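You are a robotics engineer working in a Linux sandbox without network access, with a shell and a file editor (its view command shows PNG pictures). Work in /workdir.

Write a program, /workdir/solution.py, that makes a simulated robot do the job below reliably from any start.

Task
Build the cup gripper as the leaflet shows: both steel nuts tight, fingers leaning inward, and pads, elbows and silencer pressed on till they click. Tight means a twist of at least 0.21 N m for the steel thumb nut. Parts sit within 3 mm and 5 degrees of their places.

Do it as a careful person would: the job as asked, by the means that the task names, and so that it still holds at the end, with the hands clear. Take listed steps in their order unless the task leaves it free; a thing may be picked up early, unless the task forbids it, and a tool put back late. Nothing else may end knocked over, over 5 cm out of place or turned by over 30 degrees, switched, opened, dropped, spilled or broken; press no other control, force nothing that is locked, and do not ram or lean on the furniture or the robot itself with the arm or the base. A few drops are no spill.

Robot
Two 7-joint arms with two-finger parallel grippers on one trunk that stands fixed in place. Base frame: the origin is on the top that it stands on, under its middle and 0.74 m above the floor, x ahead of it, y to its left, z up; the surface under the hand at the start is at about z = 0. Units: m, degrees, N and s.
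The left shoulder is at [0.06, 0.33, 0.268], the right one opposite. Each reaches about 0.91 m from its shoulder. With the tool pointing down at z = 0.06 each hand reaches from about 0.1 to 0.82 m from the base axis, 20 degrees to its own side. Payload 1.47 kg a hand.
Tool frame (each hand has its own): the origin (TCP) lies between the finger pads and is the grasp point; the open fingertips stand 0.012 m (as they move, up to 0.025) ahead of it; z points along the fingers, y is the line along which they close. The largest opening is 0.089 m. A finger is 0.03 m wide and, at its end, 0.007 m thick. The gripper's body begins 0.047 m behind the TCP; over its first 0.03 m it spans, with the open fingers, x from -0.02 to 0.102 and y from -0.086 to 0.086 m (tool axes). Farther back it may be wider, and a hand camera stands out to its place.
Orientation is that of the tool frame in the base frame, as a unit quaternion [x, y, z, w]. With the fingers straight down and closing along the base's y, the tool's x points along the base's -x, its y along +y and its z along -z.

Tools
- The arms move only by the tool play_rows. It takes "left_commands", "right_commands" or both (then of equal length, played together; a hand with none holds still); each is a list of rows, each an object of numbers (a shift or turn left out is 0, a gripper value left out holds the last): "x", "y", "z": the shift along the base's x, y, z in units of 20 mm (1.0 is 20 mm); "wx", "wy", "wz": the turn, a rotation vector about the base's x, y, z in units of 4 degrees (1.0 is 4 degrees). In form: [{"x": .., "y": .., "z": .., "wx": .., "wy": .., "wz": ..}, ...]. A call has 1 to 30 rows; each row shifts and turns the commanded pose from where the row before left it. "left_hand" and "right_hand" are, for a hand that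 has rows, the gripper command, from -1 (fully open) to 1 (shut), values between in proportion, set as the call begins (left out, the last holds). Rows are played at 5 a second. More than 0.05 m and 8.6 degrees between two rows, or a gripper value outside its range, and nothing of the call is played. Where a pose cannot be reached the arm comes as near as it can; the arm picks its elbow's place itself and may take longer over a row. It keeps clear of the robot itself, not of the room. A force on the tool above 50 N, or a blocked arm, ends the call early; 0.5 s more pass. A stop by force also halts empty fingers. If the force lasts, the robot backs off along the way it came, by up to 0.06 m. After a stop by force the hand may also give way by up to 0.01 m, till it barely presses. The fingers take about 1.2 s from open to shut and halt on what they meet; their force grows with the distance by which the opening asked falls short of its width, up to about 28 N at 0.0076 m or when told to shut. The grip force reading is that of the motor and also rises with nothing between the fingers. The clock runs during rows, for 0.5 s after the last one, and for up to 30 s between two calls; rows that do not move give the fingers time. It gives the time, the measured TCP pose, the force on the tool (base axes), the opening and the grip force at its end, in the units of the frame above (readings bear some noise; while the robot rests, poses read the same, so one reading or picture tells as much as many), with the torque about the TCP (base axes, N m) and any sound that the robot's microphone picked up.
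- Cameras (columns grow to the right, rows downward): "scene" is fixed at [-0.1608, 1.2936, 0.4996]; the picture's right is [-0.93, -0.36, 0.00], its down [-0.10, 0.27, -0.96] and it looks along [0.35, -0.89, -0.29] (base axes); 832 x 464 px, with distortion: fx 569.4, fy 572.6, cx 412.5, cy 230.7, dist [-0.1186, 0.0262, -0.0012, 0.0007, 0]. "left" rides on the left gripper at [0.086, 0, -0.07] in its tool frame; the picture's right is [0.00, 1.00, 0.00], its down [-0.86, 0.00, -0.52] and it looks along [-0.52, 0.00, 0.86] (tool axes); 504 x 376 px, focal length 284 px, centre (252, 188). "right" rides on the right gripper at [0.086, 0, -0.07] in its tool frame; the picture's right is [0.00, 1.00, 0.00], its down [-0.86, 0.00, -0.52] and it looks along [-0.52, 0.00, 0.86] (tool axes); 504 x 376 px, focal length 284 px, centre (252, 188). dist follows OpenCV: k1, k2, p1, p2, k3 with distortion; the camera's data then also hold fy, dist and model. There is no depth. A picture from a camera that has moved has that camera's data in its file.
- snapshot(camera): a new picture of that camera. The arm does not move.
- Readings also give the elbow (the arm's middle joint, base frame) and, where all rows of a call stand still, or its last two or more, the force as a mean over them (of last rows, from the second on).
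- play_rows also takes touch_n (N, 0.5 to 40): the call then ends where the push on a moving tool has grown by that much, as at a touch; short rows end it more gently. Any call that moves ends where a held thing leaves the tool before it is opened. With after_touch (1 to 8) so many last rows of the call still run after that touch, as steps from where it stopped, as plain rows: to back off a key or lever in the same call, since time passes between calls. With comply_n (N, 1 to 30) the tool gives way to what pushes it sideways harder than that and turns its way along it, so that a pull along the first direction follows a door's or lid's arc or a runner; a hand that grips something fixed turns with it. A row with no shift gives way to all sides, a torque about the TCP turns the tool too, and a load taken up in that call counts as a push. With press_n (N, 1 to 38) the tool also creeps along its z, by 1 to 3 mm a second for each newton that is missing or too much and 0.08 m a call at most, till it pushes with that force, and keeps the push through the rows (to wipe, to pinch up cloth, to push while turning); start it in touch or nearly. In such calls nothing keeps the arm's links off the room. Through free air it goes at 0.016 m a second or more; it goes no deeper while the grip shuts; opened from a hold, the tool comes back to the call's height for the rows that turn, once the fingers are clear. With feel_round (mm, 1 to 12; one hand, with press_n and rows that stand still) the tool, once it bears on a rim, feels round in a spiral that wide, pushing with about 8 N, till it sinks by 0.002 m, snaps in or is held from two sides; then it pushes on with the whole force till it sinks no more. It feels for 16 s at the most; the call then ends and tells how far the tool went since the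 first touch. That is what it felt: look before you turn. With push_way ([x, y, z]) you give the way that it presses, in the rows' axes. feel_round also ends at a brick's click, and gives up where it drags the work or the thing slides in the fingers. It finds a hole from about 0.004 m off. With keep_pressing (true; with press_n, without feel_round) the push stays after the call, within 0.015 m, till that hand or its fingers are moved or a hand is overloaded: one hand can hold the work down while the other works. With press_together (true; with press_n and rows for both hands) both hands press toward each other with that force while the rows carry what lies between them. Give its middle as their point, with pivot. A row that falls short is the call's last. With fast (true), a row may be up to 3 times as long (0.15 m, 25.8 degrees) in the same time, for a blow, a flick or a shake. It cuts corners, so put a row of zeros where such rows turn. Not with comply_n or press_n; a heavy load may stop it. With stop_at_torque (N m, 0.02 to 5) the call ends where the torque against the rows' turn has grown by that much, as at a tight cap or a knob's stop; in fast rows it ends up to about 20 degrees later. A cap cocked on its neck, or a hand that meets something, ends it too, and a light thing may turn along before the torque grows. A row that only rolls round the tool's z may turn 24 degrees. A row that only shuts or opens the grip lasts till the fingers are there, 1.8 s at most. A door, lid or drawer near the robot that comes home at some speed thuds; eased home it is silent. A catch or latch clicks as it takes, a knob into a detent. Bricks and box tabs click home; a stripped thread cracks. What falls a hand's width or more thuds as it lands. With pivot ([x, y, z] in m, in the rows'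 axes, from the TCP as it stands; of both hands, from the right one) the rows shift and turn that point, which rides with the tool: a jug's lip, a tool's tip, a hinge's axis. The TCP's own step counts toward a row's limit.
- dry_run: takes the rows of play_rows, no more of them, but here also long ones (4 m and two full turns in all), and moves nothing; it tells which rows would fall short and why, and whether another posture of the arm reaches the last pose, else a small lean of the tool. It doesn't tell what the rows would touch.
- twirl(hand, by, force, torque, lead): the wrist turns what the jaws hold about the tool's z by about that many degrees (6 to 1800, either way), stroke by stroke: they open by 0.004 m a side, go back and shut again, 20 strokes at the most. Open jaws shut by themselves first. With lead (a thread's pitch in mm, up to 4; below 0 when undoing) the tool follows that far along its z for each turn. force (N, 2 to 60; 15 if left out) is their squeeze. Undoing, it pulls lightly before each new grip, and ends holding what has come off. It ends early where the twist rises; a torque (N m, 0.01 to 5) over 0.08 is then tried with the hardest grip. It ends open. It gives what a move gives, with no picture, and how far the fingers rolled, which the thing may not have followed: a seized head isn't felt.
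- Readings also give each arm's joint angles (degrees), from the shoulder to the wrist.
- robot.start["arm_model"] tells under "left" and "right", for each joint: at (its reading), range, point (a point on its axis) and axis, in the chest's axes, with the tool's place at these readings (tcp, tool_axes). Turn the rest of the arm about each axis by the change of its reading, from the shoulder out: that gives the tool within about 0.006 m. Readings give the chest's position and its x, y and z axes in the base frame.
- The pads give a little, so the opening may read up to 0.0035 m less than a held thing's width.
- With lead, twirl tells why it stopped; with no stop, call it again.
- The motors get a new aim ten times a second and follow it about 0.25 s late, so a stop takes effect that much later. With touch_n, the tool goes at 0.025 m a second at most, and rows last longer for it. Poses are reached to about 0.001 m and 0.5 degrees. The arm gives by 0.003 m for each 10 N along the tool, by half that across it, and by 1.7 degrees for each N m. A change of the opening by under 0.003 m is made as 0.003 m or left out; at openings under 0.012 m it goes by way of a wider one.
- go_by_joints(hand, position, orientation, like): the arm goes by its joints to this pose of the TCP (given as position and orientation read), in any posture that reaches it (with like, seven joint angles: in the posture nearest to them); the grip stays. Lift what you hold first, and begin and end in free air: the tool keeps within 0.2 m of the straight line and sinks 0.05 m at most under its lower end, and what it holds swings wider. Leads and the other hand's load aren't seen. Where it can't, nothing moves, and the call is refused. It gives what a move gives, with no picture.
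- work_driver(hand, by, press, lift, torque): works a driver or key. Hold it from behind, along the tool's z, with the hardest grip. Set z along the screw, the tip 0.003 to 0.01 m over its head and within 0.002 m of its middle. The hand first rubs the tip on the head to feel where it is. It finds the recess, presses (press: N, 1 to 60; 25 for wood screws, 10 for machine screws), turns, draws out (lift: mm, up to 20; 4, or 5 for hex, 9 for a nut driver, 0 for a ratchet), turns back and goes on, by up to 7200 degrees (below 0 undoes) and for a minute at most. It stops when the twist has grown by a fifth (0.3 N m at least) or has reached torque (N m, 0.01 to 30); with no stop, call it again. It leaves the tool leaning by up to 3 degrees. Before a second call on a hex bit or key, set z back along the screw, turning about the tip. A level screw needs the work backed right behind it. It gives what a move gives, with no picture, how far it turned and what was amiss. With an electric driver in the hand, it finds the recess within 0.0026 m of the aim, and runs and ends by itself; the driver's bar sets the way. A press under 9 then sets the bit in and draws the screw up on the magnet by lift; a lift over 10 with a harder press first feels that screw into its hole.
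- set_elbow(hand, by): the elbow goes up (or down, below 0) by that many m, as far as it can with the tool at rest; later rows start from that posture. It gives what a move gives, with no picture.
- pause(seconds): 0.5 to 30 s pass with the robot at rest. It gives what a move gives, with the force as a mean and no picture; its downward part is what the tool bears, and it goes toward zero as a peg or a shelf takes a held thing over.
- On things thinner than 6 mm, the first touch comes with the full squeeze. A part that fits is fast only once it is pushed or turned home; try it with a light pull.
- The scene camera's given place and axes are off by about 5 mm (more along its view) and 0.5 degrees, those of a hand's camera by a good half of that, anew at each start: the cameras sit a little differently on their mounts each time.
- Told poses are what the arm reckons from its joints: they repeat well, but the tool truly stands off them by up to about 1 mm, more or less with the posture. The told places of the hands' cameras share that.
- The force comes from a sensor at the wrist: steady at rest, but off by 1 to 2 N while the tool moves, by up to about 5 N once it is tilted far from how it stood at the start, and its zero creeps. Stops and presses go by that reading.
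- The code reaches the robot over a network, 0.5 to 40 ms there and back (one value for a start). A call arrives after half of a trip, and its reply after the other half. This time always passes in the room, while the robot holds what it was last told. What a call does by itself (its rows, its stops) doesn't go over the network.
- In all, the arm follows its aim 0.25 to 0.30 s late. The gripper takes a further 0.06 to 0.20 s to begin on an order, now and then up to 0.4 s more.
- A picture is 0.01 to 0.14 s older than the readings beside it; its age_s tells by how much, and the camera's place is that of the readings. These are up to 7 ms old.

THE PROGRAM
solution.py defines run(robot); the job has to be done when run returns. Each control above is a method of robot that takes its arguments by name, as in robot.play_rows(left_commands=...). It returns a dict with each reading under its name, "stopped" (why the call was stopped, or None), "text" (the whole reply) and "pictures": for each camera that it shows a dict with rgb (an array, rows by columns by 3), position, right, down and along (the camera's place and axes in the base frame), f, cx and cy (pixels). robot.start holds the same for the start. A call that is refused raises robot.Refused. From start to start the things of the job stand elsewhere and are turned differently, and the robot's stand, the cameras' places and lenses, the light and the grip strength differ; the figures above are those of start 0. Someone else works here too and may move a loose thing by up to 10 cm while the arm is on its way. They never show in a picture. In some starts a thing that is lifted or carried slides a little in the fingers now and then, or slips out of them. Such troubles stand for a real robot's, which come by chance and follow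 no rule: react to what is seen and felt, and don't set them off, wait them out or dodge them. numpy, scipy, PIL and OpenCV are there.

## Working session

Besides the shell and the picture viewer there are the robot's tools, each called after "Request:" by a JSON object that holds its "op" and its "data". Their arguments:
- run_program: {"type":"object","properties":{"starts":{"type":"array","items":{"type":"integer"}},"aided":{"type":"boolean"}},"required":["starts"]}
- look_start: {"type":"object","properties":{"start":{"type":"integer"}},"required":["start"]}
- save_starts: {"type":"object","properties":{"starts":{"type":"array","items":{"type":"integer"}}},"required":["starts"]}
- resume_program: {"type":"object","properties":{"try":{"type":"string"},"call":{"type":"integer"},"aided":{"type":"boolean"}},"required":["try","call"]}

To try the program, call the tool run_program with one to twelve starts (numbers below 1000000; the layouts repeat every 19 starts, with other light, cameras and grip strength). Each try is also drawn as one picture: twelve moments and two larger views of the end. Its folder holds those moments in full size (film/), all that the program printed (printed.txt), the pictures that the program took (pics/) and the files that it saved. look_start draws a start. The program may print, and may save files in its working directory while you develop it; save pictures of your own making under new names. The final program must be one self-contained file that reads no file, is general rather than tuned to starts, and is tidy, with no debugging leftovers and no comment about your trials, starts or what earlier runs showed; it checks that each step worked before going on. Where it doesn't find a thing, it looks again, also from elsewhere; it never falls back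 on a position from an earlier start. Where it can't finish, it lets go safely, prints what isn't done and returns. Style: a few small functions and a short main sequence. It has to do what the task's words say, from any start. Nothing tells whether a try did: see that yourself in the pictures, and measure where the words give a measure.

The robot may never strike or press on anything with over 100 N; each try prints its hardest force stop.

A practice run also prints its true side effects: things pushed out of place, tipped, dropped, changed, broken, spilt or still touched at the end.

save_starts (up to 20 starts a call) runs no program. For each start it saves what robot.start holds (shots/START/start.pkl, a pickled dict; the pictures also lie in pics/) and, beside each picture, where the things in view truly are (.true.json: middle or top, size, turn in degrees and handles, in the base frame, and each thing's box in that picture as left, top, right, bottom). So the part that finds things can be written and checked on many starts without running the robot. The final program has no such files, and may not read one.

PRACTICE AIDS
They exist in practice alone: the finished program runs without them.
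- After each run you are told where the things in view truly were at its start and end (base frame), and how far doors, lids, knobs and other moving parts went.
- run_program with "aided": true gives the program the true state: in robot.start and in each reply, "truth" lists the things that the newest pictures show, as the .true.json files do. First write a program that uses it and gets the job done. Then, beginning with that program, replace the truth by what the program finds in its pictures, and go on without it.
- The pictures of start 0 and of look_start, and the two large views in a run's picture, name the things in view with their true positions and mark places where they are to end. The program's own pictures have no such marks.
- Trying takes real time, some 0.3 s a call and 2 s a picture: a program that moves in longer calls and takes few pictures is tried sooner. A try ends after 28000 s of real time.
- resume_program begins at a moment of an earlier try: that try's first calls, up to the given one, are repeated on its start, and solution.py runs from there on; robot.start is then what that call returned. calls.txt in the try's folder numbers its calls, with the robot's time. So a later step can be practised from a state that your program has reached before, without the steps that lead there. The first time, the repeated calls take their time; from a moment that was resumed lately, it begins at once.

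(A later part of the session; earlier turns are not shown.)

```bash
cd /workdir && cat src/g_job.py && ls runs/041_* && cat dev/askew.py
```

```text
# ---------------------------------------------------------------- handling

def take_hold(arm, part, hold):
    """Comes down on the part with open fingers, and grips it."""
    tool = part.pose @ hold.tool
    up = -tool[:3, 2] if hold.rough else Z
    arm.go(shifted(tool, 0.035 * up))
    if arm.sink(np.zeros(3), tool[:3, 3], (0.02, 0.008, 0), 5, up) and arm.pose[2, 3] > tool[2, 3] + 0.002:
        raise Trouble(f'the fingers met something on the way down to the {part.kind.name}')
    arm.set_gap(0)
    if not -max(5, hold.rough * hold.width / 3) < arm.opening / MM - hold.width < 3 + abs(hold.skew) / 2:
        raise Trouble(f'the fingers missed the {part.kind.name}')
    arm.load, arm.held, arm.origin = part, hold.held, tool @ hold.held
    if not hold.skew:
        arm.held = shifted(hold.held, (inv(arm.pose) @ tool)[:3, 3] * (1, 0, 1))


def pick_up(bench, part, move):
    """Takes the part after a close look; False if it does not lie as the move was planned for."""
    arm, planned = move.arm, part.pose
    arm.set_gap(move.hold.gap)
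    bench.travel(arm, above(part.pose @ move.hold.tool))
    if not bench.confirm(part, [arm.look()]):
        bench.things.remove(part)
        raise Trouble(f'the {part.kind.name} is not where it was')
    part.pose = min(part.kind.alike(part.pose), key=lambda twin: np.linalg.norm(turn_between(planned, twin)))
    if np.linalg.norm(part.pose[:3, 3] - planned[:3, 3]) > 0.005 or np.linalg.norm(turn_between(planned, part.pose)) > 9:
        return False
    take_hold(arm, part, move.hold)
    arm.go(above(arm.pose))
    return True


def let_go(arm):
    """Opens the fingers a little, and lifts them off the part."""
    arm.set_gap(min(arm.opening / MM + 12, FULL_GAP))
    arm.load = None
    arm.go(above(arm.pose))


def set_down(bench, arm, target):
    part = arm.load
    bench.travel(arm, above(target @ inv(arm.held)))
    for heights, touch in ((0.02, 0.008), 4), (np.arange(0.006, -0.005, -0.002), 2):
        if arm.sink(arm.held[:3, 3], target[:3, 3], heights, touch):
            break
    part.pose, part.stops = levelled(target) if target[2, 2] > 0.6 else target, (*part.stops, target)
    part.stray = False
    let_go(arm)


# ---------------------------------------------------------------- the job

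@dataclass
class Step:
    name: str
    kind: Kind
    place: tuple           # in mm, in the housing's frame
    yaw: float = 0
    parent: int = 0        # what it sits on: 0 is the housing, 1 the part of the first step, and so on

    def ideal(self, bench):
        return bench.built[0].pose @ frame(np.array(self.place) * MM, self.yaw * Z)

    def slot(self, bench):
        """Where the part goes on; its parent may stand a little off its own place."""
        if not self.parent:
            return self.ideal(bench)
        return bench.built[self.parent].pose @ inv(STEPS[self.parent - 1].ideal(bench)) @ self.ideal(bench)


STEPS = [
    Step('piston', PISTON, (0, 0, 6)),
    Step('right jaw', JAW, (0, -44, 24), 90),
    Step('left jaw', JAW, (0, 44, 24), -90),
    Step('cover', COVER, (0, 0, 36)),
    Step('right nut', NUT, (0, -100, 48)),
    Step('left nut', NUT, (0, 100, 48)),
    Step('silencer', SILENCER, (-50.3, 0, 16)),
    Step('right elbow', ELBOW, (-50.3, -48.2, 16), 180),
    Step('left elbow', ELBOW, (-50.3, 48.2, 16), 180),
    Step('right finger', FINGER, (0, -44, 54), 90, parent=2),
    Step('left finger', FINGER, (0, 44, 54), -90, parent=3),
    Step('right pad', PAD, (0, -33.8, 112), parent=10),
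    Step('left pad', PAD, (0, 33.8, 112), parent=11),
]
PUSH_FITS = SILENCER, ELBOW, PAD
THREAD_PITCH = 1.25        # mm
NUT_TORQUE = 0.28          # N m; 0.21 counts as tight


def standoff(bench, arm, step):
    """How far the part in the fingers is above its seat."""
    return (arm.pose @ arm.held)[2, 3] - step.slot(bench)[2, 3]


def aim(bench, arm, step):
    """The step's slot, from a look at it and at the part in the fingers."""
    view = arm.look()
    bench.track_load(arm, view)
    bench.track_housing([view])
    if step.parent:
        refine({bench.built[step.parent]: IN_SEAT}, [view], others=bench.things)
    return step.slot(bench)


def is_on(bench, arm, step):
    """Whether the part in the fingers has gone into its slot; it may have slid, so the picture has the last word."""
    allowed = 0.011 if step.kind is NUT else 0.0035
    if standoff(bench, arm, step) > allowed:
        bench.track_load(arm, arm.look())
    return standoff(bench, arm, step) < allowed


def coax(bench, arm, step):
    """Pushes gently while the part makes headway, and feels round once it bears on a rim; True if it went on."""
    stalls = 0
    while not is_on(bench, arm, step):
        if stalls == 2:
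            return False
        height = arm.pose[2, 3]
        arm.play([], still=5, press_n=9, **(dict(feel_round=3) if stalls else {}))
        stalls = stalls + 1 if height - arm.pose[2, 3] < 0.0015 else 0
    return True


def engage(bench, arm, step, target):
    """Brings the part in the fingers down into its slot."""
    turn, arm.fast = inv(step.slot(bench)) @ target, False
    rim = bench.ground(arm.load).dip(target, arm.load.kind.shape.cloud, 2)
    for _ in range(3):
        bench.travel(arm, above(target @ inv(arm.held), rim + 0.025))
        target = aim(bench, arm, step) @ turn
        arm.go(above(target @ inv(arm.held), rim + 0.02))
        arm.sink(arm.held[:3, 3], target[:3, 3], (rim + 0.012, rim + 0.006, rim + 0.002, -0.003))
        if coax(bench, arm, step):
            arm.load.pose = step.ideal(bench) @ turn
            return
        arm.go(above(arm.pose, rim + 0.02))
    raise Trouble(f'the {step.name} does not go on')


def screw_tight(bench, arm, step):
    """Turns the nut down till the twist rises at its seat; one that binds sooner is backed off and run on again."""
    for _ in range(8):
        arm.reply = arm.robot.twirl(hand=arm.side, by=900, force=15, torque=NUT_TORQUE, lead=THREAD_PITCH)
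        if 'torque asked' in str(arm.reply['stopped']):
            if standoff(bench, arm, step) < 0.004:
                return True
            arm.reply = arm.robot.twirl(hand=arm.side, by=-360, force=25, lead=-THREAD_PITCH)
    return False


def press(arm, forces):
    """Pushes down harder and harder till a click is heard, and gives way to what pushes the hand sideways."""
    for force in forces:
        if not arm.fast:
            arm.play([shifted(arm.pose, arm.force * (1, 1, 0) * 0.15 * MM)], still=3, press_n=force)


def click_home(arm):
    """Presses the part home; as it slides in the fingers under a hard push, the last of it is done from above."""
    press(arm, (9, 12, 15, 17, 19))
    if not arm.fast:
        top = apply(arm.pose @ arm.held, arm.load.kind.shape.corners[:, 2].max() * Z)
        let_go(arm)
        arm.set_gap(0)
        arm.sink(fingertip(0) * Z, top, (0.012, 0.005, -0.005))
        press(arm, (12, 17, 22, 27, 33))
        arm.go(above(arm.pose, 0.03))
        arm.set_gap(35)


def release(bench, arm, step):
    """Lets go of a part that is on; the jaws tend to creep inward, so they are drawn back first."""
    if step.kind is JAW or step.parent:
        point, aside = arm.held[:3, 3], bench.built[0].pose[:3, 1] * np.sign(step.place[1]) * 0.2 * MM
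        arm.sink(point, np.r_[step.ideal(bench)[:2, 3], apply(arm.pose, point)[2]] + aside, (0.0003, 0.0003))
    let_go(arm)


def fasten(bench, arm, step):
    """Makes the engaged part fast as its kind asks, and lets go of it."""
    if step.kind in PUSH_FITS:
        click_home(arm)
    else:
        arm.fast = step.kind is not NUT or screw_tight(bench, arm, step)
    if arm.load:
        release(bench, arm, step)


def sits_well(bench, arm, step):
    """Looks, if need be from two places, whether the part last put on is in its slot."""
    part = bench.built[-1]
    seat = inv(step.ideal(bench)) @ part.pose
    for retreat in (0, 0.04):
        lookout = above(step.ideal(bench) @ seat @ inv(arm.held) @ frame(-retreat * X), 0.045 + retreat)
        if not close(arm.pose, lookout) or retreat:
            bench.travel(arm, lookout)
        view = arm.look()
        bench.track_housing([view])
        part.pose = ideal = step.ideal(bench) @ seat
        refine({part: NEAR_SEAT}, [view], others=bench.things)
        if part.kind is ELBOW:
            aim_outlet(part, view)
        if part.score > 0.15 and np.linalg.norm((part.pose - ideal)[:3, 3]) < 0.004:
            return True
    return False


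def make_sure(bench, step, move):
    """Whether the part last put on is as it should be. One that is not fast is fastened anew,
    and an elbow that sits askew is twisted loose and true for that."""
    arm, part = move.arm, bench.built[-1]
    for tries_left in (2, 1, 0):
        if not sits_well(bench, arm, step):
            return False
        twist = turn_between(step.ideal(bench), part.pose)[2] if part.kind is ELBOW else 0
        if arm.fast and abs(twist) < (3.5 if tries_left else 5):
            return True
        if tries_left:
            arm.set_gap(move.hold.gap)
            take_hold(arm, part, move.hold)
            part.pose = part.pose @ spin(-twist)
            arm.go(arm.pose @ arm.held @ spin(-twist) @ inv(arm.held))
            fasten(bench, arm, step)
    return False


def clear_hands(bench):
    """Empties the hands and parks them; a loose part still held goes back to where it lay."""
    for arm in bench.arms:
        arm.play([], still=5)
        if arm.load and arm.load not in bench.built:
            if arm.opening > 0.005:
                set_down(bench, arm, arm.origin)
            else:
                bench.things.remove(arm.load)
                arm.load = None
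        if arm.load or arm.reply[arm.side + '_grip_force'] > 5:
            let_go(arm)
        bench.park(arm)


def fetch(bench, step):
    """Gets a part for the step into a hand that can put it on; returns that move."""
    for _ in range(14):
        if not bench.built or len(of_kind(bench.things, step.kind)) < step.kind.count:
            bench.survey(step)
            continue
        part, move = choose_move(bench, bench.loose(step.kind), step.slot(bench))
        if pick_up(bench, part, move):
            if apart(move.target, step.slot(bench)) < MM:
                return move
            set_down(bench, move.arm, move.target)
            if move.hold.rough:
                bench.things.remove(part)
    return None


def install(bench, step):
    """Does one step, and takes it up again after a trouble; False if it cannot be done."""
    placed = False
    for attempt in range(10):
        try:
            if attempt:
                clear_hands(bench)
                bench.survey(step)
            if not placed:
                move = fetch(bench, step)
                if not move:
                    return False
                engage(bench, move.arm, step, move.target)
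                bench.built.append(move.arm.load)
                placed = True
                fasten(bench, move.arm, step)
            return make_sure(bench, step, move)
        except (Trouble, bench.robot.Refused) as trouble:
            print(f'{step.name}: {trouble}')
            for arm in bench.arms:
                arm.shunned.append(arm.goal)
    return False


def run(robot):
    bench, todo = Bench(robot), list(STEPS)
    while todo and install(bench, todo[0]):
        todo.pop(0)
    with suppress(Trouble, robot.Refused):
        clear_hands(bench)
    print('Not done: ' + ', '.join(step.name for step in todo) if todo else 'The gripper is built.')
runs/041_start128:
calls.txt
film
film.png
log.txt
pics
printed.txt
solution.py
v001.pkl
v002.pkl
v003.pkl
v004.pkl
v005.pkl
v006.pkl
v007.pkl
v008.pkl
v009.pkl
v010.pkl
v011.pkl
v012.pkl
v013.pkl
v014.pkl
v015.pkl
v016.pkl
v017.pkl
v018.pkl
v019.jpg
v019.pkl
v020.jpg
v020.pkl
v021.jpg
v021.pkl
v022.jpg
v022.pkl
v023.pkl
v024.pkl
v025.pkl
v026.pkl
v027.pkl
v028.pkl
v029.pkl
v030.pkl
v031.pkl
v032.pkl
v033.pkl
v034.pkl
v035.pkl
v036.pkl
v037.pkl
v038.pkl
v039.pkl
v040.pkl
v041.jpg
v041.pkl
v042.jpg
v042.pkl
v043.jpg
v043.pkl
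v044.jpg
v044.pkl
v045.jpg
v045.pkl
v046.jpg
v046.pkl
v047.jpg
v047.pkl
v048.jpg
v048.pkl
v049.jpg
v049.pkl
v050.jpg
v050.pkl
v051.jpg
v051.pkl
v052.jpg
v052.pkl
v053.jpg
v053.pkl
v054.jpg
v054.pkl
v055.jpg
v055.pkl
v056.jpg
v056.pkl
v057.jpg
v057.pkl
v058.jpg
v058.pkl
v059.jpg
v059.pkl
v060.jpg
v060.pkl
v061.jpg
v061.pkl
v062.jpg
v062.pkl
v063.jpg
v063.pkl
v064.jpg
v064.pkl
v065.pkl
v066.pkl
v067.pkl
v068.pkl
v069.pkl
v070.pkl
v071.pkl
v072.pkl
v073.pkl
v074.pkl
v075.pkl
v076.pkl
v077.pkl
v078.pkl
v079.pkl
v080.pkl
v081.pkl
v082.pkl
v083.jpg
v083.pkl
v084.pkl
v085.pkl
v086.pkl
v087.pkl
v088.pkl
v089.pkl
v090.pkl
v091.pkl
v092.pkl
v093.pkl
v094.pkl
v095.pkl
v096.pkl
v097.pkl
v098.pkl
v099.pkl
v100.pkl
v101.pkl
v102.jpg
v102.pkl
v103.pkl
v104.pkl
v105.pkl
v106.pkl
v107.pkl
v108.pkl
v109.pkl
v110.pkl
v111.pkl
v112.pkl
v113.pkl
v114.pkl
v115.pkl
v116.pkl
v117.pkl
v118.pkl
v119.pkl
v120.pkl
v121.jpg
v121.pkl
v122.pkl
v123.pkl
v124.pkl
v125.pkl
v126.pkl
v127.pkl
v128.pkl
v129.pkl
v130.pkl
v131.pkl
v132.pkl
v133.pkl
v134.pkl
v135.pkl
v136.pkl
v137.pkl
v138.pkl
v139.pkl
v140.jpg
v140.pkl
v141.pkl
v142.pkl
v143.pkl
v144.pkl
v145.pkl
v146.pkl
v147.pkl
v148.pkl
v149.pkl
v150.pkl
v151.pkl
v152.pkl
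v153.pkl
v154.pkl
v155.pkl
v156.pkl
v157.pkl
v158.pkl
v159.jpg
v159.pkl
v160.pkl
v161.pkl
v162.pkl
v163.pkl
v164.pkl
v165.pkl
v166.pkl
v167.pkl
v168.pkl
v169.pkl
v170.pkl
v171.pkl
v172.pkl
v173.pkl
v174.pkl
v175.pkl
v176.pkl
v177.pkl
v178.jpg
v178.pkl
v179.pkl
v180.pkl
v181.pkl
v182.pkl
v183.pkl
v184.pkl
v185.pkl
v186.pkl
v187.pkl
v188.pkl
v189.pkl
v190.pkl
v191.pkl
v192.pkl
v193.pkl
v194.pkl
v195.pkl
v196.pkl
v197.jpg
v197.pkl
v198.pkl
v199.pkl
v200.pkl
v201.pkl
v202.pkl
v203.pkl
v204.pkl
v205.pkl
v206.pkl
v207.pkl
v208.pkl
v209.pkl
v210.pkl
v211.pkl
v212.pkl
v213.pkl
v214.pkl
v215.pkl
v216.jpg
v216.pkl
v217.pkl
v218.pkl
v219.pkl
v220.pkl
v221.pkl
v222.pkl
v223.pkl
v224.pkl
v225.pkl
v226.pkl
v227.pkl
v228.pkl
v229.pkl
v230.pkl
v231.pkl
v232.pkl
v233.pkl
v234.pkl
v235.jpg
v235.pkl

runs/041_start133:
calls.txt
film
film.png
log.txt
pics
printed.txt
solution.py
v001.pkl
v002.pkl
v003.pkl
v004.pkl
v005.pkl
v006.pkl
v007.pkl
v008.pkl
v009.pkl
v010.pkl
v011.pkl
v012.pkl
v013.pkl
v014.pkl
v015.pkl
v016.pkl
v017.pkl
v018.pkl
v019.jpg
v019.pkl
v020.pkl
v021.pkl
v022.pkl
v023.pkl
v024.pkl
v025.pkl
v026.pkl
v027.pkl
v028.pkl
v029.pkl
v030.pkl
v031.pkl
v032.pkl
v033.pkl
v034.pkl
v035.pkl
v036.pkl
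v037.pkl
v038.jpg
v038.pkl
v039.jpg
v039.pkl
v040.jpg
v040.pkl
v041.jpg
v041.pkl
v042.jpg
v042.pkl
v043.pkl
v044.pkl
v045.pkl
v046.pkl
v047.pkl
v048.pkl
v049.pkl
v050.pkl
v051.pkl
v052.pkl
v053.pkl
v054.pkl
v055.pkl
v056.pkl
v057.pkl
v058.pkl
v059.pkl
v060.pkl
v061.jpg
v061.pkl
v062.jpg
v062.pkl
v063.jpg
v063.pkl
v064.jpg
v064.pkl
v065.jpg
v065.pkl
v066.jpg
v066.pkl
v067.jpg
v067.pkl
v068.jpg
v068.pkl
v069.pkl
v070.pkl
v071.pkl
v072.pkl
v073.pkl
v074.pkl
v075.pkl
v076.pkl
v077.pkl
v078.pkl
v079.pkl
v080.pkl
v081.pkl
v082.pkl
v083.pkl
v084.pkl
v085.pkl
v086.pkl
v087.jpg
v087.pkl
v088.pkl
v089.pkl
v090.pkl
v091.pkl
v092.pkl
v093.pkl
v094.pkl
v095.pkl
v096.pkl
v097.pkl
v098.pkl
v099.pkl
v100.pkl
v101.pkl
v102.pkl
v103.pkl
v104.pkl
v105.pkl
v106.jpg
v106.pkl
v107.jpg
v107.pkl
v108.jpg
v108.pkl
v109.jpg
v109.pkl
v110.jpg
v110.pkl
v111.jpg
v111.pkl
v112.jpg
v112.pkl
v113.jpg
v113.pkl
v114.jpg
v114.pkl
v115.jpg
v115.pkl
v116.jpg
v116.pkl
v117.jpg
v117.pkl
v118.jpg
v118.pkl
v119.jpg
v119.pkl
v120.jpg
v120.pkl
v121.jpg
v121.pkl
v122.jpg
v122.pkl
v123.pkl
v124.pkl
v125.pkl
v126.pkl
v127.pkl
v128.pkl
v129.pkl
v130.pkl
v131.pkl
v132.pkl
v133.pkl
v134.pkl
v135.pkl
v136.pkl
v137.pkl
v138.pkl
v139.pkl
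v140.pkl
v141.jpg
v141.pkl
v142.pkl
v143.pkl
v144.pkl
v145.pkl
v146.pkl
v147.pkl
v148.pkl
v149.pkl
v150.pkl
v151.pkl
v152.pkl
v153.pkl
v154.pkl
v155.pkl
v156.pkl
v157.pkl
v158.pkl
v159.pkl
v160.jpg
v160.pkl
v161.pkl
v162.pkl
v163.pkl
v164.pkl
v165.pkl
v166.pkl
v167.pkl
v168.pkl
v169.pkl
v170.pkl
v171.pkl
v172.pkl
v173.pkl
v174.pkl
v175.pkl
v176.pkl
v177.pkl
v178.pkl
v179.jpg
v179.pkl
v180.pkl
v181.pkl
v182.pkl
v183.pkl
v184.pkl
v185.pkl
v186.pkl
v187.pkl
v188.pkl
v189.pkl
v190.pkl
v191.pkl
v192.pkl
v193.pkl
v194.pkl
v195.pkl
v196.pkl
v197.pkl
v198.jpg
v198.pkl
v199.pkl
v200.pkl
v201.pkl
v202.pkl
v203.pkl
v204.pkl
v205.pkl
v206.pkl
v207.pkl
v208.pkl
v209.pkl
v210.pkl
v211.pkl
v212.pkl
v213.pkl
v214.pkl
v215.pkl
v216.pkl
v217.jpg
v217.pkl
v218.pkl
v219.pkl
v220.pkl
v221.pkl
v222.pkl
v223.pkl
v224.pkl
v225.pkl
v226.pkl
v227.pkl
v228.pkl
v229.pkl
v230.pkl
v231.pkl
v232.pkl
v233.pkl
v234.pkl
v235.pkl
v236.jpg
v236.pkl
v237.pkl
v238.pkl
v239.pkl
v240.pkl
v241.pkl
v242.pkl
v243.pkl
v244.pkl
v245.pkl
v246.pkl
v247.pkl
v248.pkl
v249.pkl
v250.pkl
v251.pkl
v252.pkl
v253.pkl
v254.pkl
v255.jpg
v255.pkl
v256.pkl
v257.pkl
v258.pkl
v259.pkl
v260.pkl
v261.pkl
v262.pkl
v263.pkl
v264.pkl
v265.pkl
v266.pkl
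v267.pkl
v268.pkl
v269.pkl
v270.pkl
v271.pkl
v272.pkl
v273.pkl
v274.jpg
v274.pkl
v275.pkl
v276.pkl
v277.pkl
v278.pkl
v279.pkl
v280.pkl
v281.pkl
v282.pkl
v283.pkl
v284.pkl
v285.pkl
v286.pkl
v287.pkl
v288.pkl
v289.pkl
v290.pkl
v291.pkl
v292.pkl
v293.jpg
v293.pkl

runs/041_start135:
calls.txt
film
film.png
log.txt
pics
printed.txt
solution.py
v001.pkl
v002.pkl
v003.pkl
v004.pkl
v005.pkl
v006.pkl
v007.pkl
v008.pkl
v009.pkl
v010.pkl
v011.pkl
v012.pkl
v013.pkl
v014.pkl
v015.pkl
v016.pkl
v017.pkl
v018.pkl
v019.jpg
v019.pkl
v020.jpg
v020.pkl
v021.jpg
v021.pkl
v022.jpg
v022.pkl
v023.jpg
v023.pkl
v024.jpg
v024.pkl
v025.jpg
v025.pkl
v026.jpg
v026.pkl
v027.jpg
v027.pkl
v028.jpg
v028.pkl
v029.jpg
v029.pkl
v030.jpg
v030.pkl
v031.jpg
v031.pkl
v032.jpg
v032.pkl
v033.jpg
v033.pkl
v034.jpg
v034.pkl
v035.jpg
v035.pkl
v036.jpg
v036.pkl
v037.jpg
v037.pkl
v038.jpg
v038.pkl
v039.jpg
v039.pkl
v040.jpg
v040.pkl
v041.jpg
v041.pkl
v042.jpg
v042.pkl
v043.jpg
v043.pkl
v044.jpg
v044.pkl
v045.jpg
v045.pkl
v046.jpg
v046.pkl
v047.jpg
v047.pkl
v048.jpg
v048.pkl
v049.jpg
v049.pkl
v050.jpg
v050.pkl
v051.jpg
v051.pkl
v052.jpg
v052.pkl
v053.pkl
v054.pkl
v055.pkl
v056.pkl
v057.pkl
v058.pkl
v059.pkl
v060.pkl
v061.pkl
v062.pkl
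v063.pkl
v064.pkl
v065.pkl
v066.pkl
v067.pkl
v068.pkl
v069.pkl
v070.pkl
v071.jpg
v071.pkl
v072.pkl
v073.pkl
v074.pkl
v075.pkl
v076.pkl
v077.pkl
v078.pkl
v079.pkl
v080.pkl
v081.pkl
v082.pkl
v083.pkl
v084.pkl
v085.pkl
v086.pkl
v087.pkl
v088.pkl
v089.pkl
v090.jpg
v090.pkl
v091.pkl
v092.pkl
v093.pkl
v094.pkl
v095.pkl
v096.pkl
v097.pkl
v098.pkl
v099.pkl
v100.pkl
v101.pkl
v102.pkl
v103.pkl
v104.pkl
v105.pkl
v106.pkl
v107.pkl
v108.pkl
v109.jpg
v109.pkl
v110.pkl
v111.pkl
v112.pkl
v113.pkl
v114.pkl
v115.pkl
v116.pkl
v117.pkl
v118.pkl
v119.pkl
v120.pkl
v121.pkl
v122.pkl
v123.pkl
v124.pkl
v125.pkl
v126.pkl
v127.pkl
v128.jpg
v128.pkl
v129.pkl
v130.pkl
v131.pkl
v132.pkl
v133.pkl
v134.pkl
v135.pkl
v136.pkl
v137.pkl
v138.pkl
v139.pkl
v140.pkl
v141.pkl
v142.pkl
v143.pkl
v144.pkl
v145.pkl
v146.pkl
v147.jpg
v147.pkl
v148.pkl
v149.pkl
v150.pkl
v151.pkl
v152.pkl
v153.pkl
v154.pkl
v155.pkl
v156.pkl
v157.pkl
v158.pkl
v159.pkl
v160.pkl
v161.pkl
v162.pkl
v163.pkl
v164.pkl
v165.pkl
v166.jpg
v166.pkl
v167.pkl
v168.pkl
v169.pkl
v170.pkl
v171.pkl
v172.pkl
v173.pkl
v174.pkl
v175.pkl
v176.pkl
v177.pkl
v178.pkl
v179.pkl
v180.pkl
v181.pkl
v182.pkl
v183.pkl
v184.pkl
v185.jpg
v185.pkl
v186.pkl
v187.pkl
v188.pkl
v189.pkl
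v190.pkl
v191.pkl
v192.pkl
v193.pkl
v194.pkl
v195.pkl
v196.pkl
v197.pkl
v198.pkl
v199.pkl
v200.pkl
v201.pkl
v202.pkl
v203.pkl
v204.jpg
v204.pkl
v205.pkl
v206.pkl
v207.pkl
v208.pkl
v209.pkl
v210.pkl
v211.pkl
v212.pkl
v213.pkl
v214.pkl
v215.pkl
v216.pkl
v217.pkl
v218.pkl
v219.pkl
v220.pkl
v221.pkl
v222.pkl
v223.jpg
v223.pkl

runs/041_start139:
calls.txt
film
film.png
log.txt
pics
printed.txt
solution.py
v001.pkl
v002.pkl
v003.pkl
v004.pkl
v005.pkl
v006.pkl
v007.pkl
v008.pkl
v009.pkl
v010.pkl
v011.pkl
v012.pkl
v013.pkl
v014.pkl
v015.pkl
v016.pkl
v017.pkl
v018.pkl
v019.jpg
v019.pkl
v020.jpg
v020.pkl
v021.jpg
v021.pkl
v022.jpg
v022.pkl
v023.jpg
v023.pkl
v024.jpg
v024.pkl
v025.jpg
v025.pkl
v026.jpg
v026.pkl
v027.jpg
v027.pkl
v028.jpg
v028.pkl
v029.jpg
v029.pkl
v030.jpg
v030.pkl
v031.jpg
v031.pkl
v032.jpg
v032.pkl
v033.jpg
v033.pkl
v034.jpg
v034.pkl
v035.jpg
v035.pkl
v036.jpg
v036.pkl
v037.pkl
v038.pkl
v039.pkl
v040.pkl
v041.pkl
v042.pkl
v043.pkl
v044.pkl
v045.pkl
v046.pkl
v047.pkl
v048.pkl
v049.pkl
v050.pkl
v051.pkl
v052.pkl
v053.pkl
v054.pkl
v055.jpg
v055.pkl
v056.jpg
v056.pkl
v057.jpg
v057.pkl
v058.jpg
v058.pkl
v059.jpg
v059.pkl
v060.jpg
v060.pkl
v061.jpg
v061.pkl
v062.jpg
v062.pkl
v063.jpg
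v063.pkl
v064.jpg
v064.pkl
v065.jpg
v065.pkl
v066.pkl
v067.pkl
v068.pkl
v069.pkl
v070.pkl
v071.pkl
v072.pkl
v073.pkl
v074.pkl
v075.pkl
v076.pkl
v077.pkl
v078.pkl
v079.pkl
v080.pkl
v081.pkl
v082.pkl
v083.pkl
v084.jpg
v084.pkl
v085.pkl
v086.pkl
v087.pkl
v088.pkl
v089.pkl
v090.pkl
v091.pkl
v092.pkl
v093.pkl
v094.pkl
v095.pkl
v096.pkl
v097.pkl
v098.pkl
v099.pkl
v100.pkl
v101.pkl
v102.pkl
v103.jpg
v103.pkl
v104.pkl
v105.pkl
v106.pkl
v107.pkl
v108.pkl
v109.pkl
v110.pkl
v111.pkl
v112.pkl
v113.pkl
v114.pkl
v115.pkl
v116.pkl
v117.pkl
v118.pkl
v119.pkl
v120.pkl
v121.pkl
v122.jpg
v122.pkl
v123.pkl
v124.pkl
v125.pkl
v126.pkl
v127.pkl
v128.pkl
v129.pkl
v130.pkl
v131.pkl
v132.pkl
v133.pkl
v134.pkl
v135.pkl
v136.pkl
v137.pkl
v138.pkl
v139.pkl
v140.pkl
v141.jpg
v141.pkl
v142.pkl
v143.pkl
v144.pkl
v145.pkl
v146.pkl
v147.pkl
v148.pkl
v149.pkl
v150.pkl
v151.pkl
v152.pkl
v153.pkl
v154.pkl
v155.pkl
v156.pkl
v157.pkl
v158.pkl
v159.pkl
v160.jpg
v160.pkl
v161.pkl
v162.pkl
v163.pkl
v164.pkl
v165.pkl
v166.pkl
v167.pkl
v168.pkl
v169.pkl
v170.pkl
v171.pkl
v172.pkl
v173.pkl
v174.pkl
v175.pkl
v176.pkl
v177.pkl
v178.pkl
v179.jpg
v179.pkl
v180.pkl
v181.pkl
v182.pkl
v183.pkl
v184.pkl
v185.pkl
v186.pkl
v187.pkl
v188.pkl
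v189.pkl
v190.pkl
v191.pkl
v192.pkl
v193.pkl
v194.pkl
v195.pkl
v196.pkl
v197.pkl
v198.jpg
v198.pkl
v199.pkl
v200.pkl
v201.pkl
v202.pkl
v203.pkl
v204.pkl
v205.pkl
v206.pkl
v207.pkl
v208.pkl
v209.pkl
v210.pkl
v211.pkl
v212.pkl
v213.pkl
v214.pkl
v215.pkl
v216.pkl
v217.jpg
v217.pkl
v218.pkl
v219.pkl
v220.pkl
v221.pkl
v222.pkl
v223.pkl
v224.pkl
v225.pkl
v226.pkl
v227.pkl
v228.pkl
v229.pkl
v230.pkl
v231.pkl
v232.pkl
v233.pkl
v234.pkl
v235.pkl
v236.jpg
v236.pkl

# ---- injected faults (development only)
_track0, _done = Bench.track_load, []
def _track(b, arm, view):
    _track0(b, arm, view)
    if arm.load.kind is ELBOW: arm.held = arm.held @ spin((7, -5)[len(b.built) % 2] * (1 if b.built[0].pose[0, 3] > 0.28 else -1))
Bench.track_load = _track
_fasten0 = fasten
def fasten(bench, arm, step):
    first = step not in _done; _done.append(step); _log('FASTEN', step.name, first)
    if first and step.name in ('silencer', 'left pad'): return release(bench, arm, step)
    _fasten0(bench, arm, step)
    if first and step.name == 'right nut': arm.fast = False
_wrap(G, 'sits_well', after=lambda m, o, b, a, s: _log('  sits', o, f'{turn_between(s.ideal(b), b.built[-1].pose)[2]:.1f}', a.fast, [(t['centre'], t['yaw']) for t in _ST['truth'] or [] if s.kind is ELBOW and 'elbow' in t['name']]))
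```

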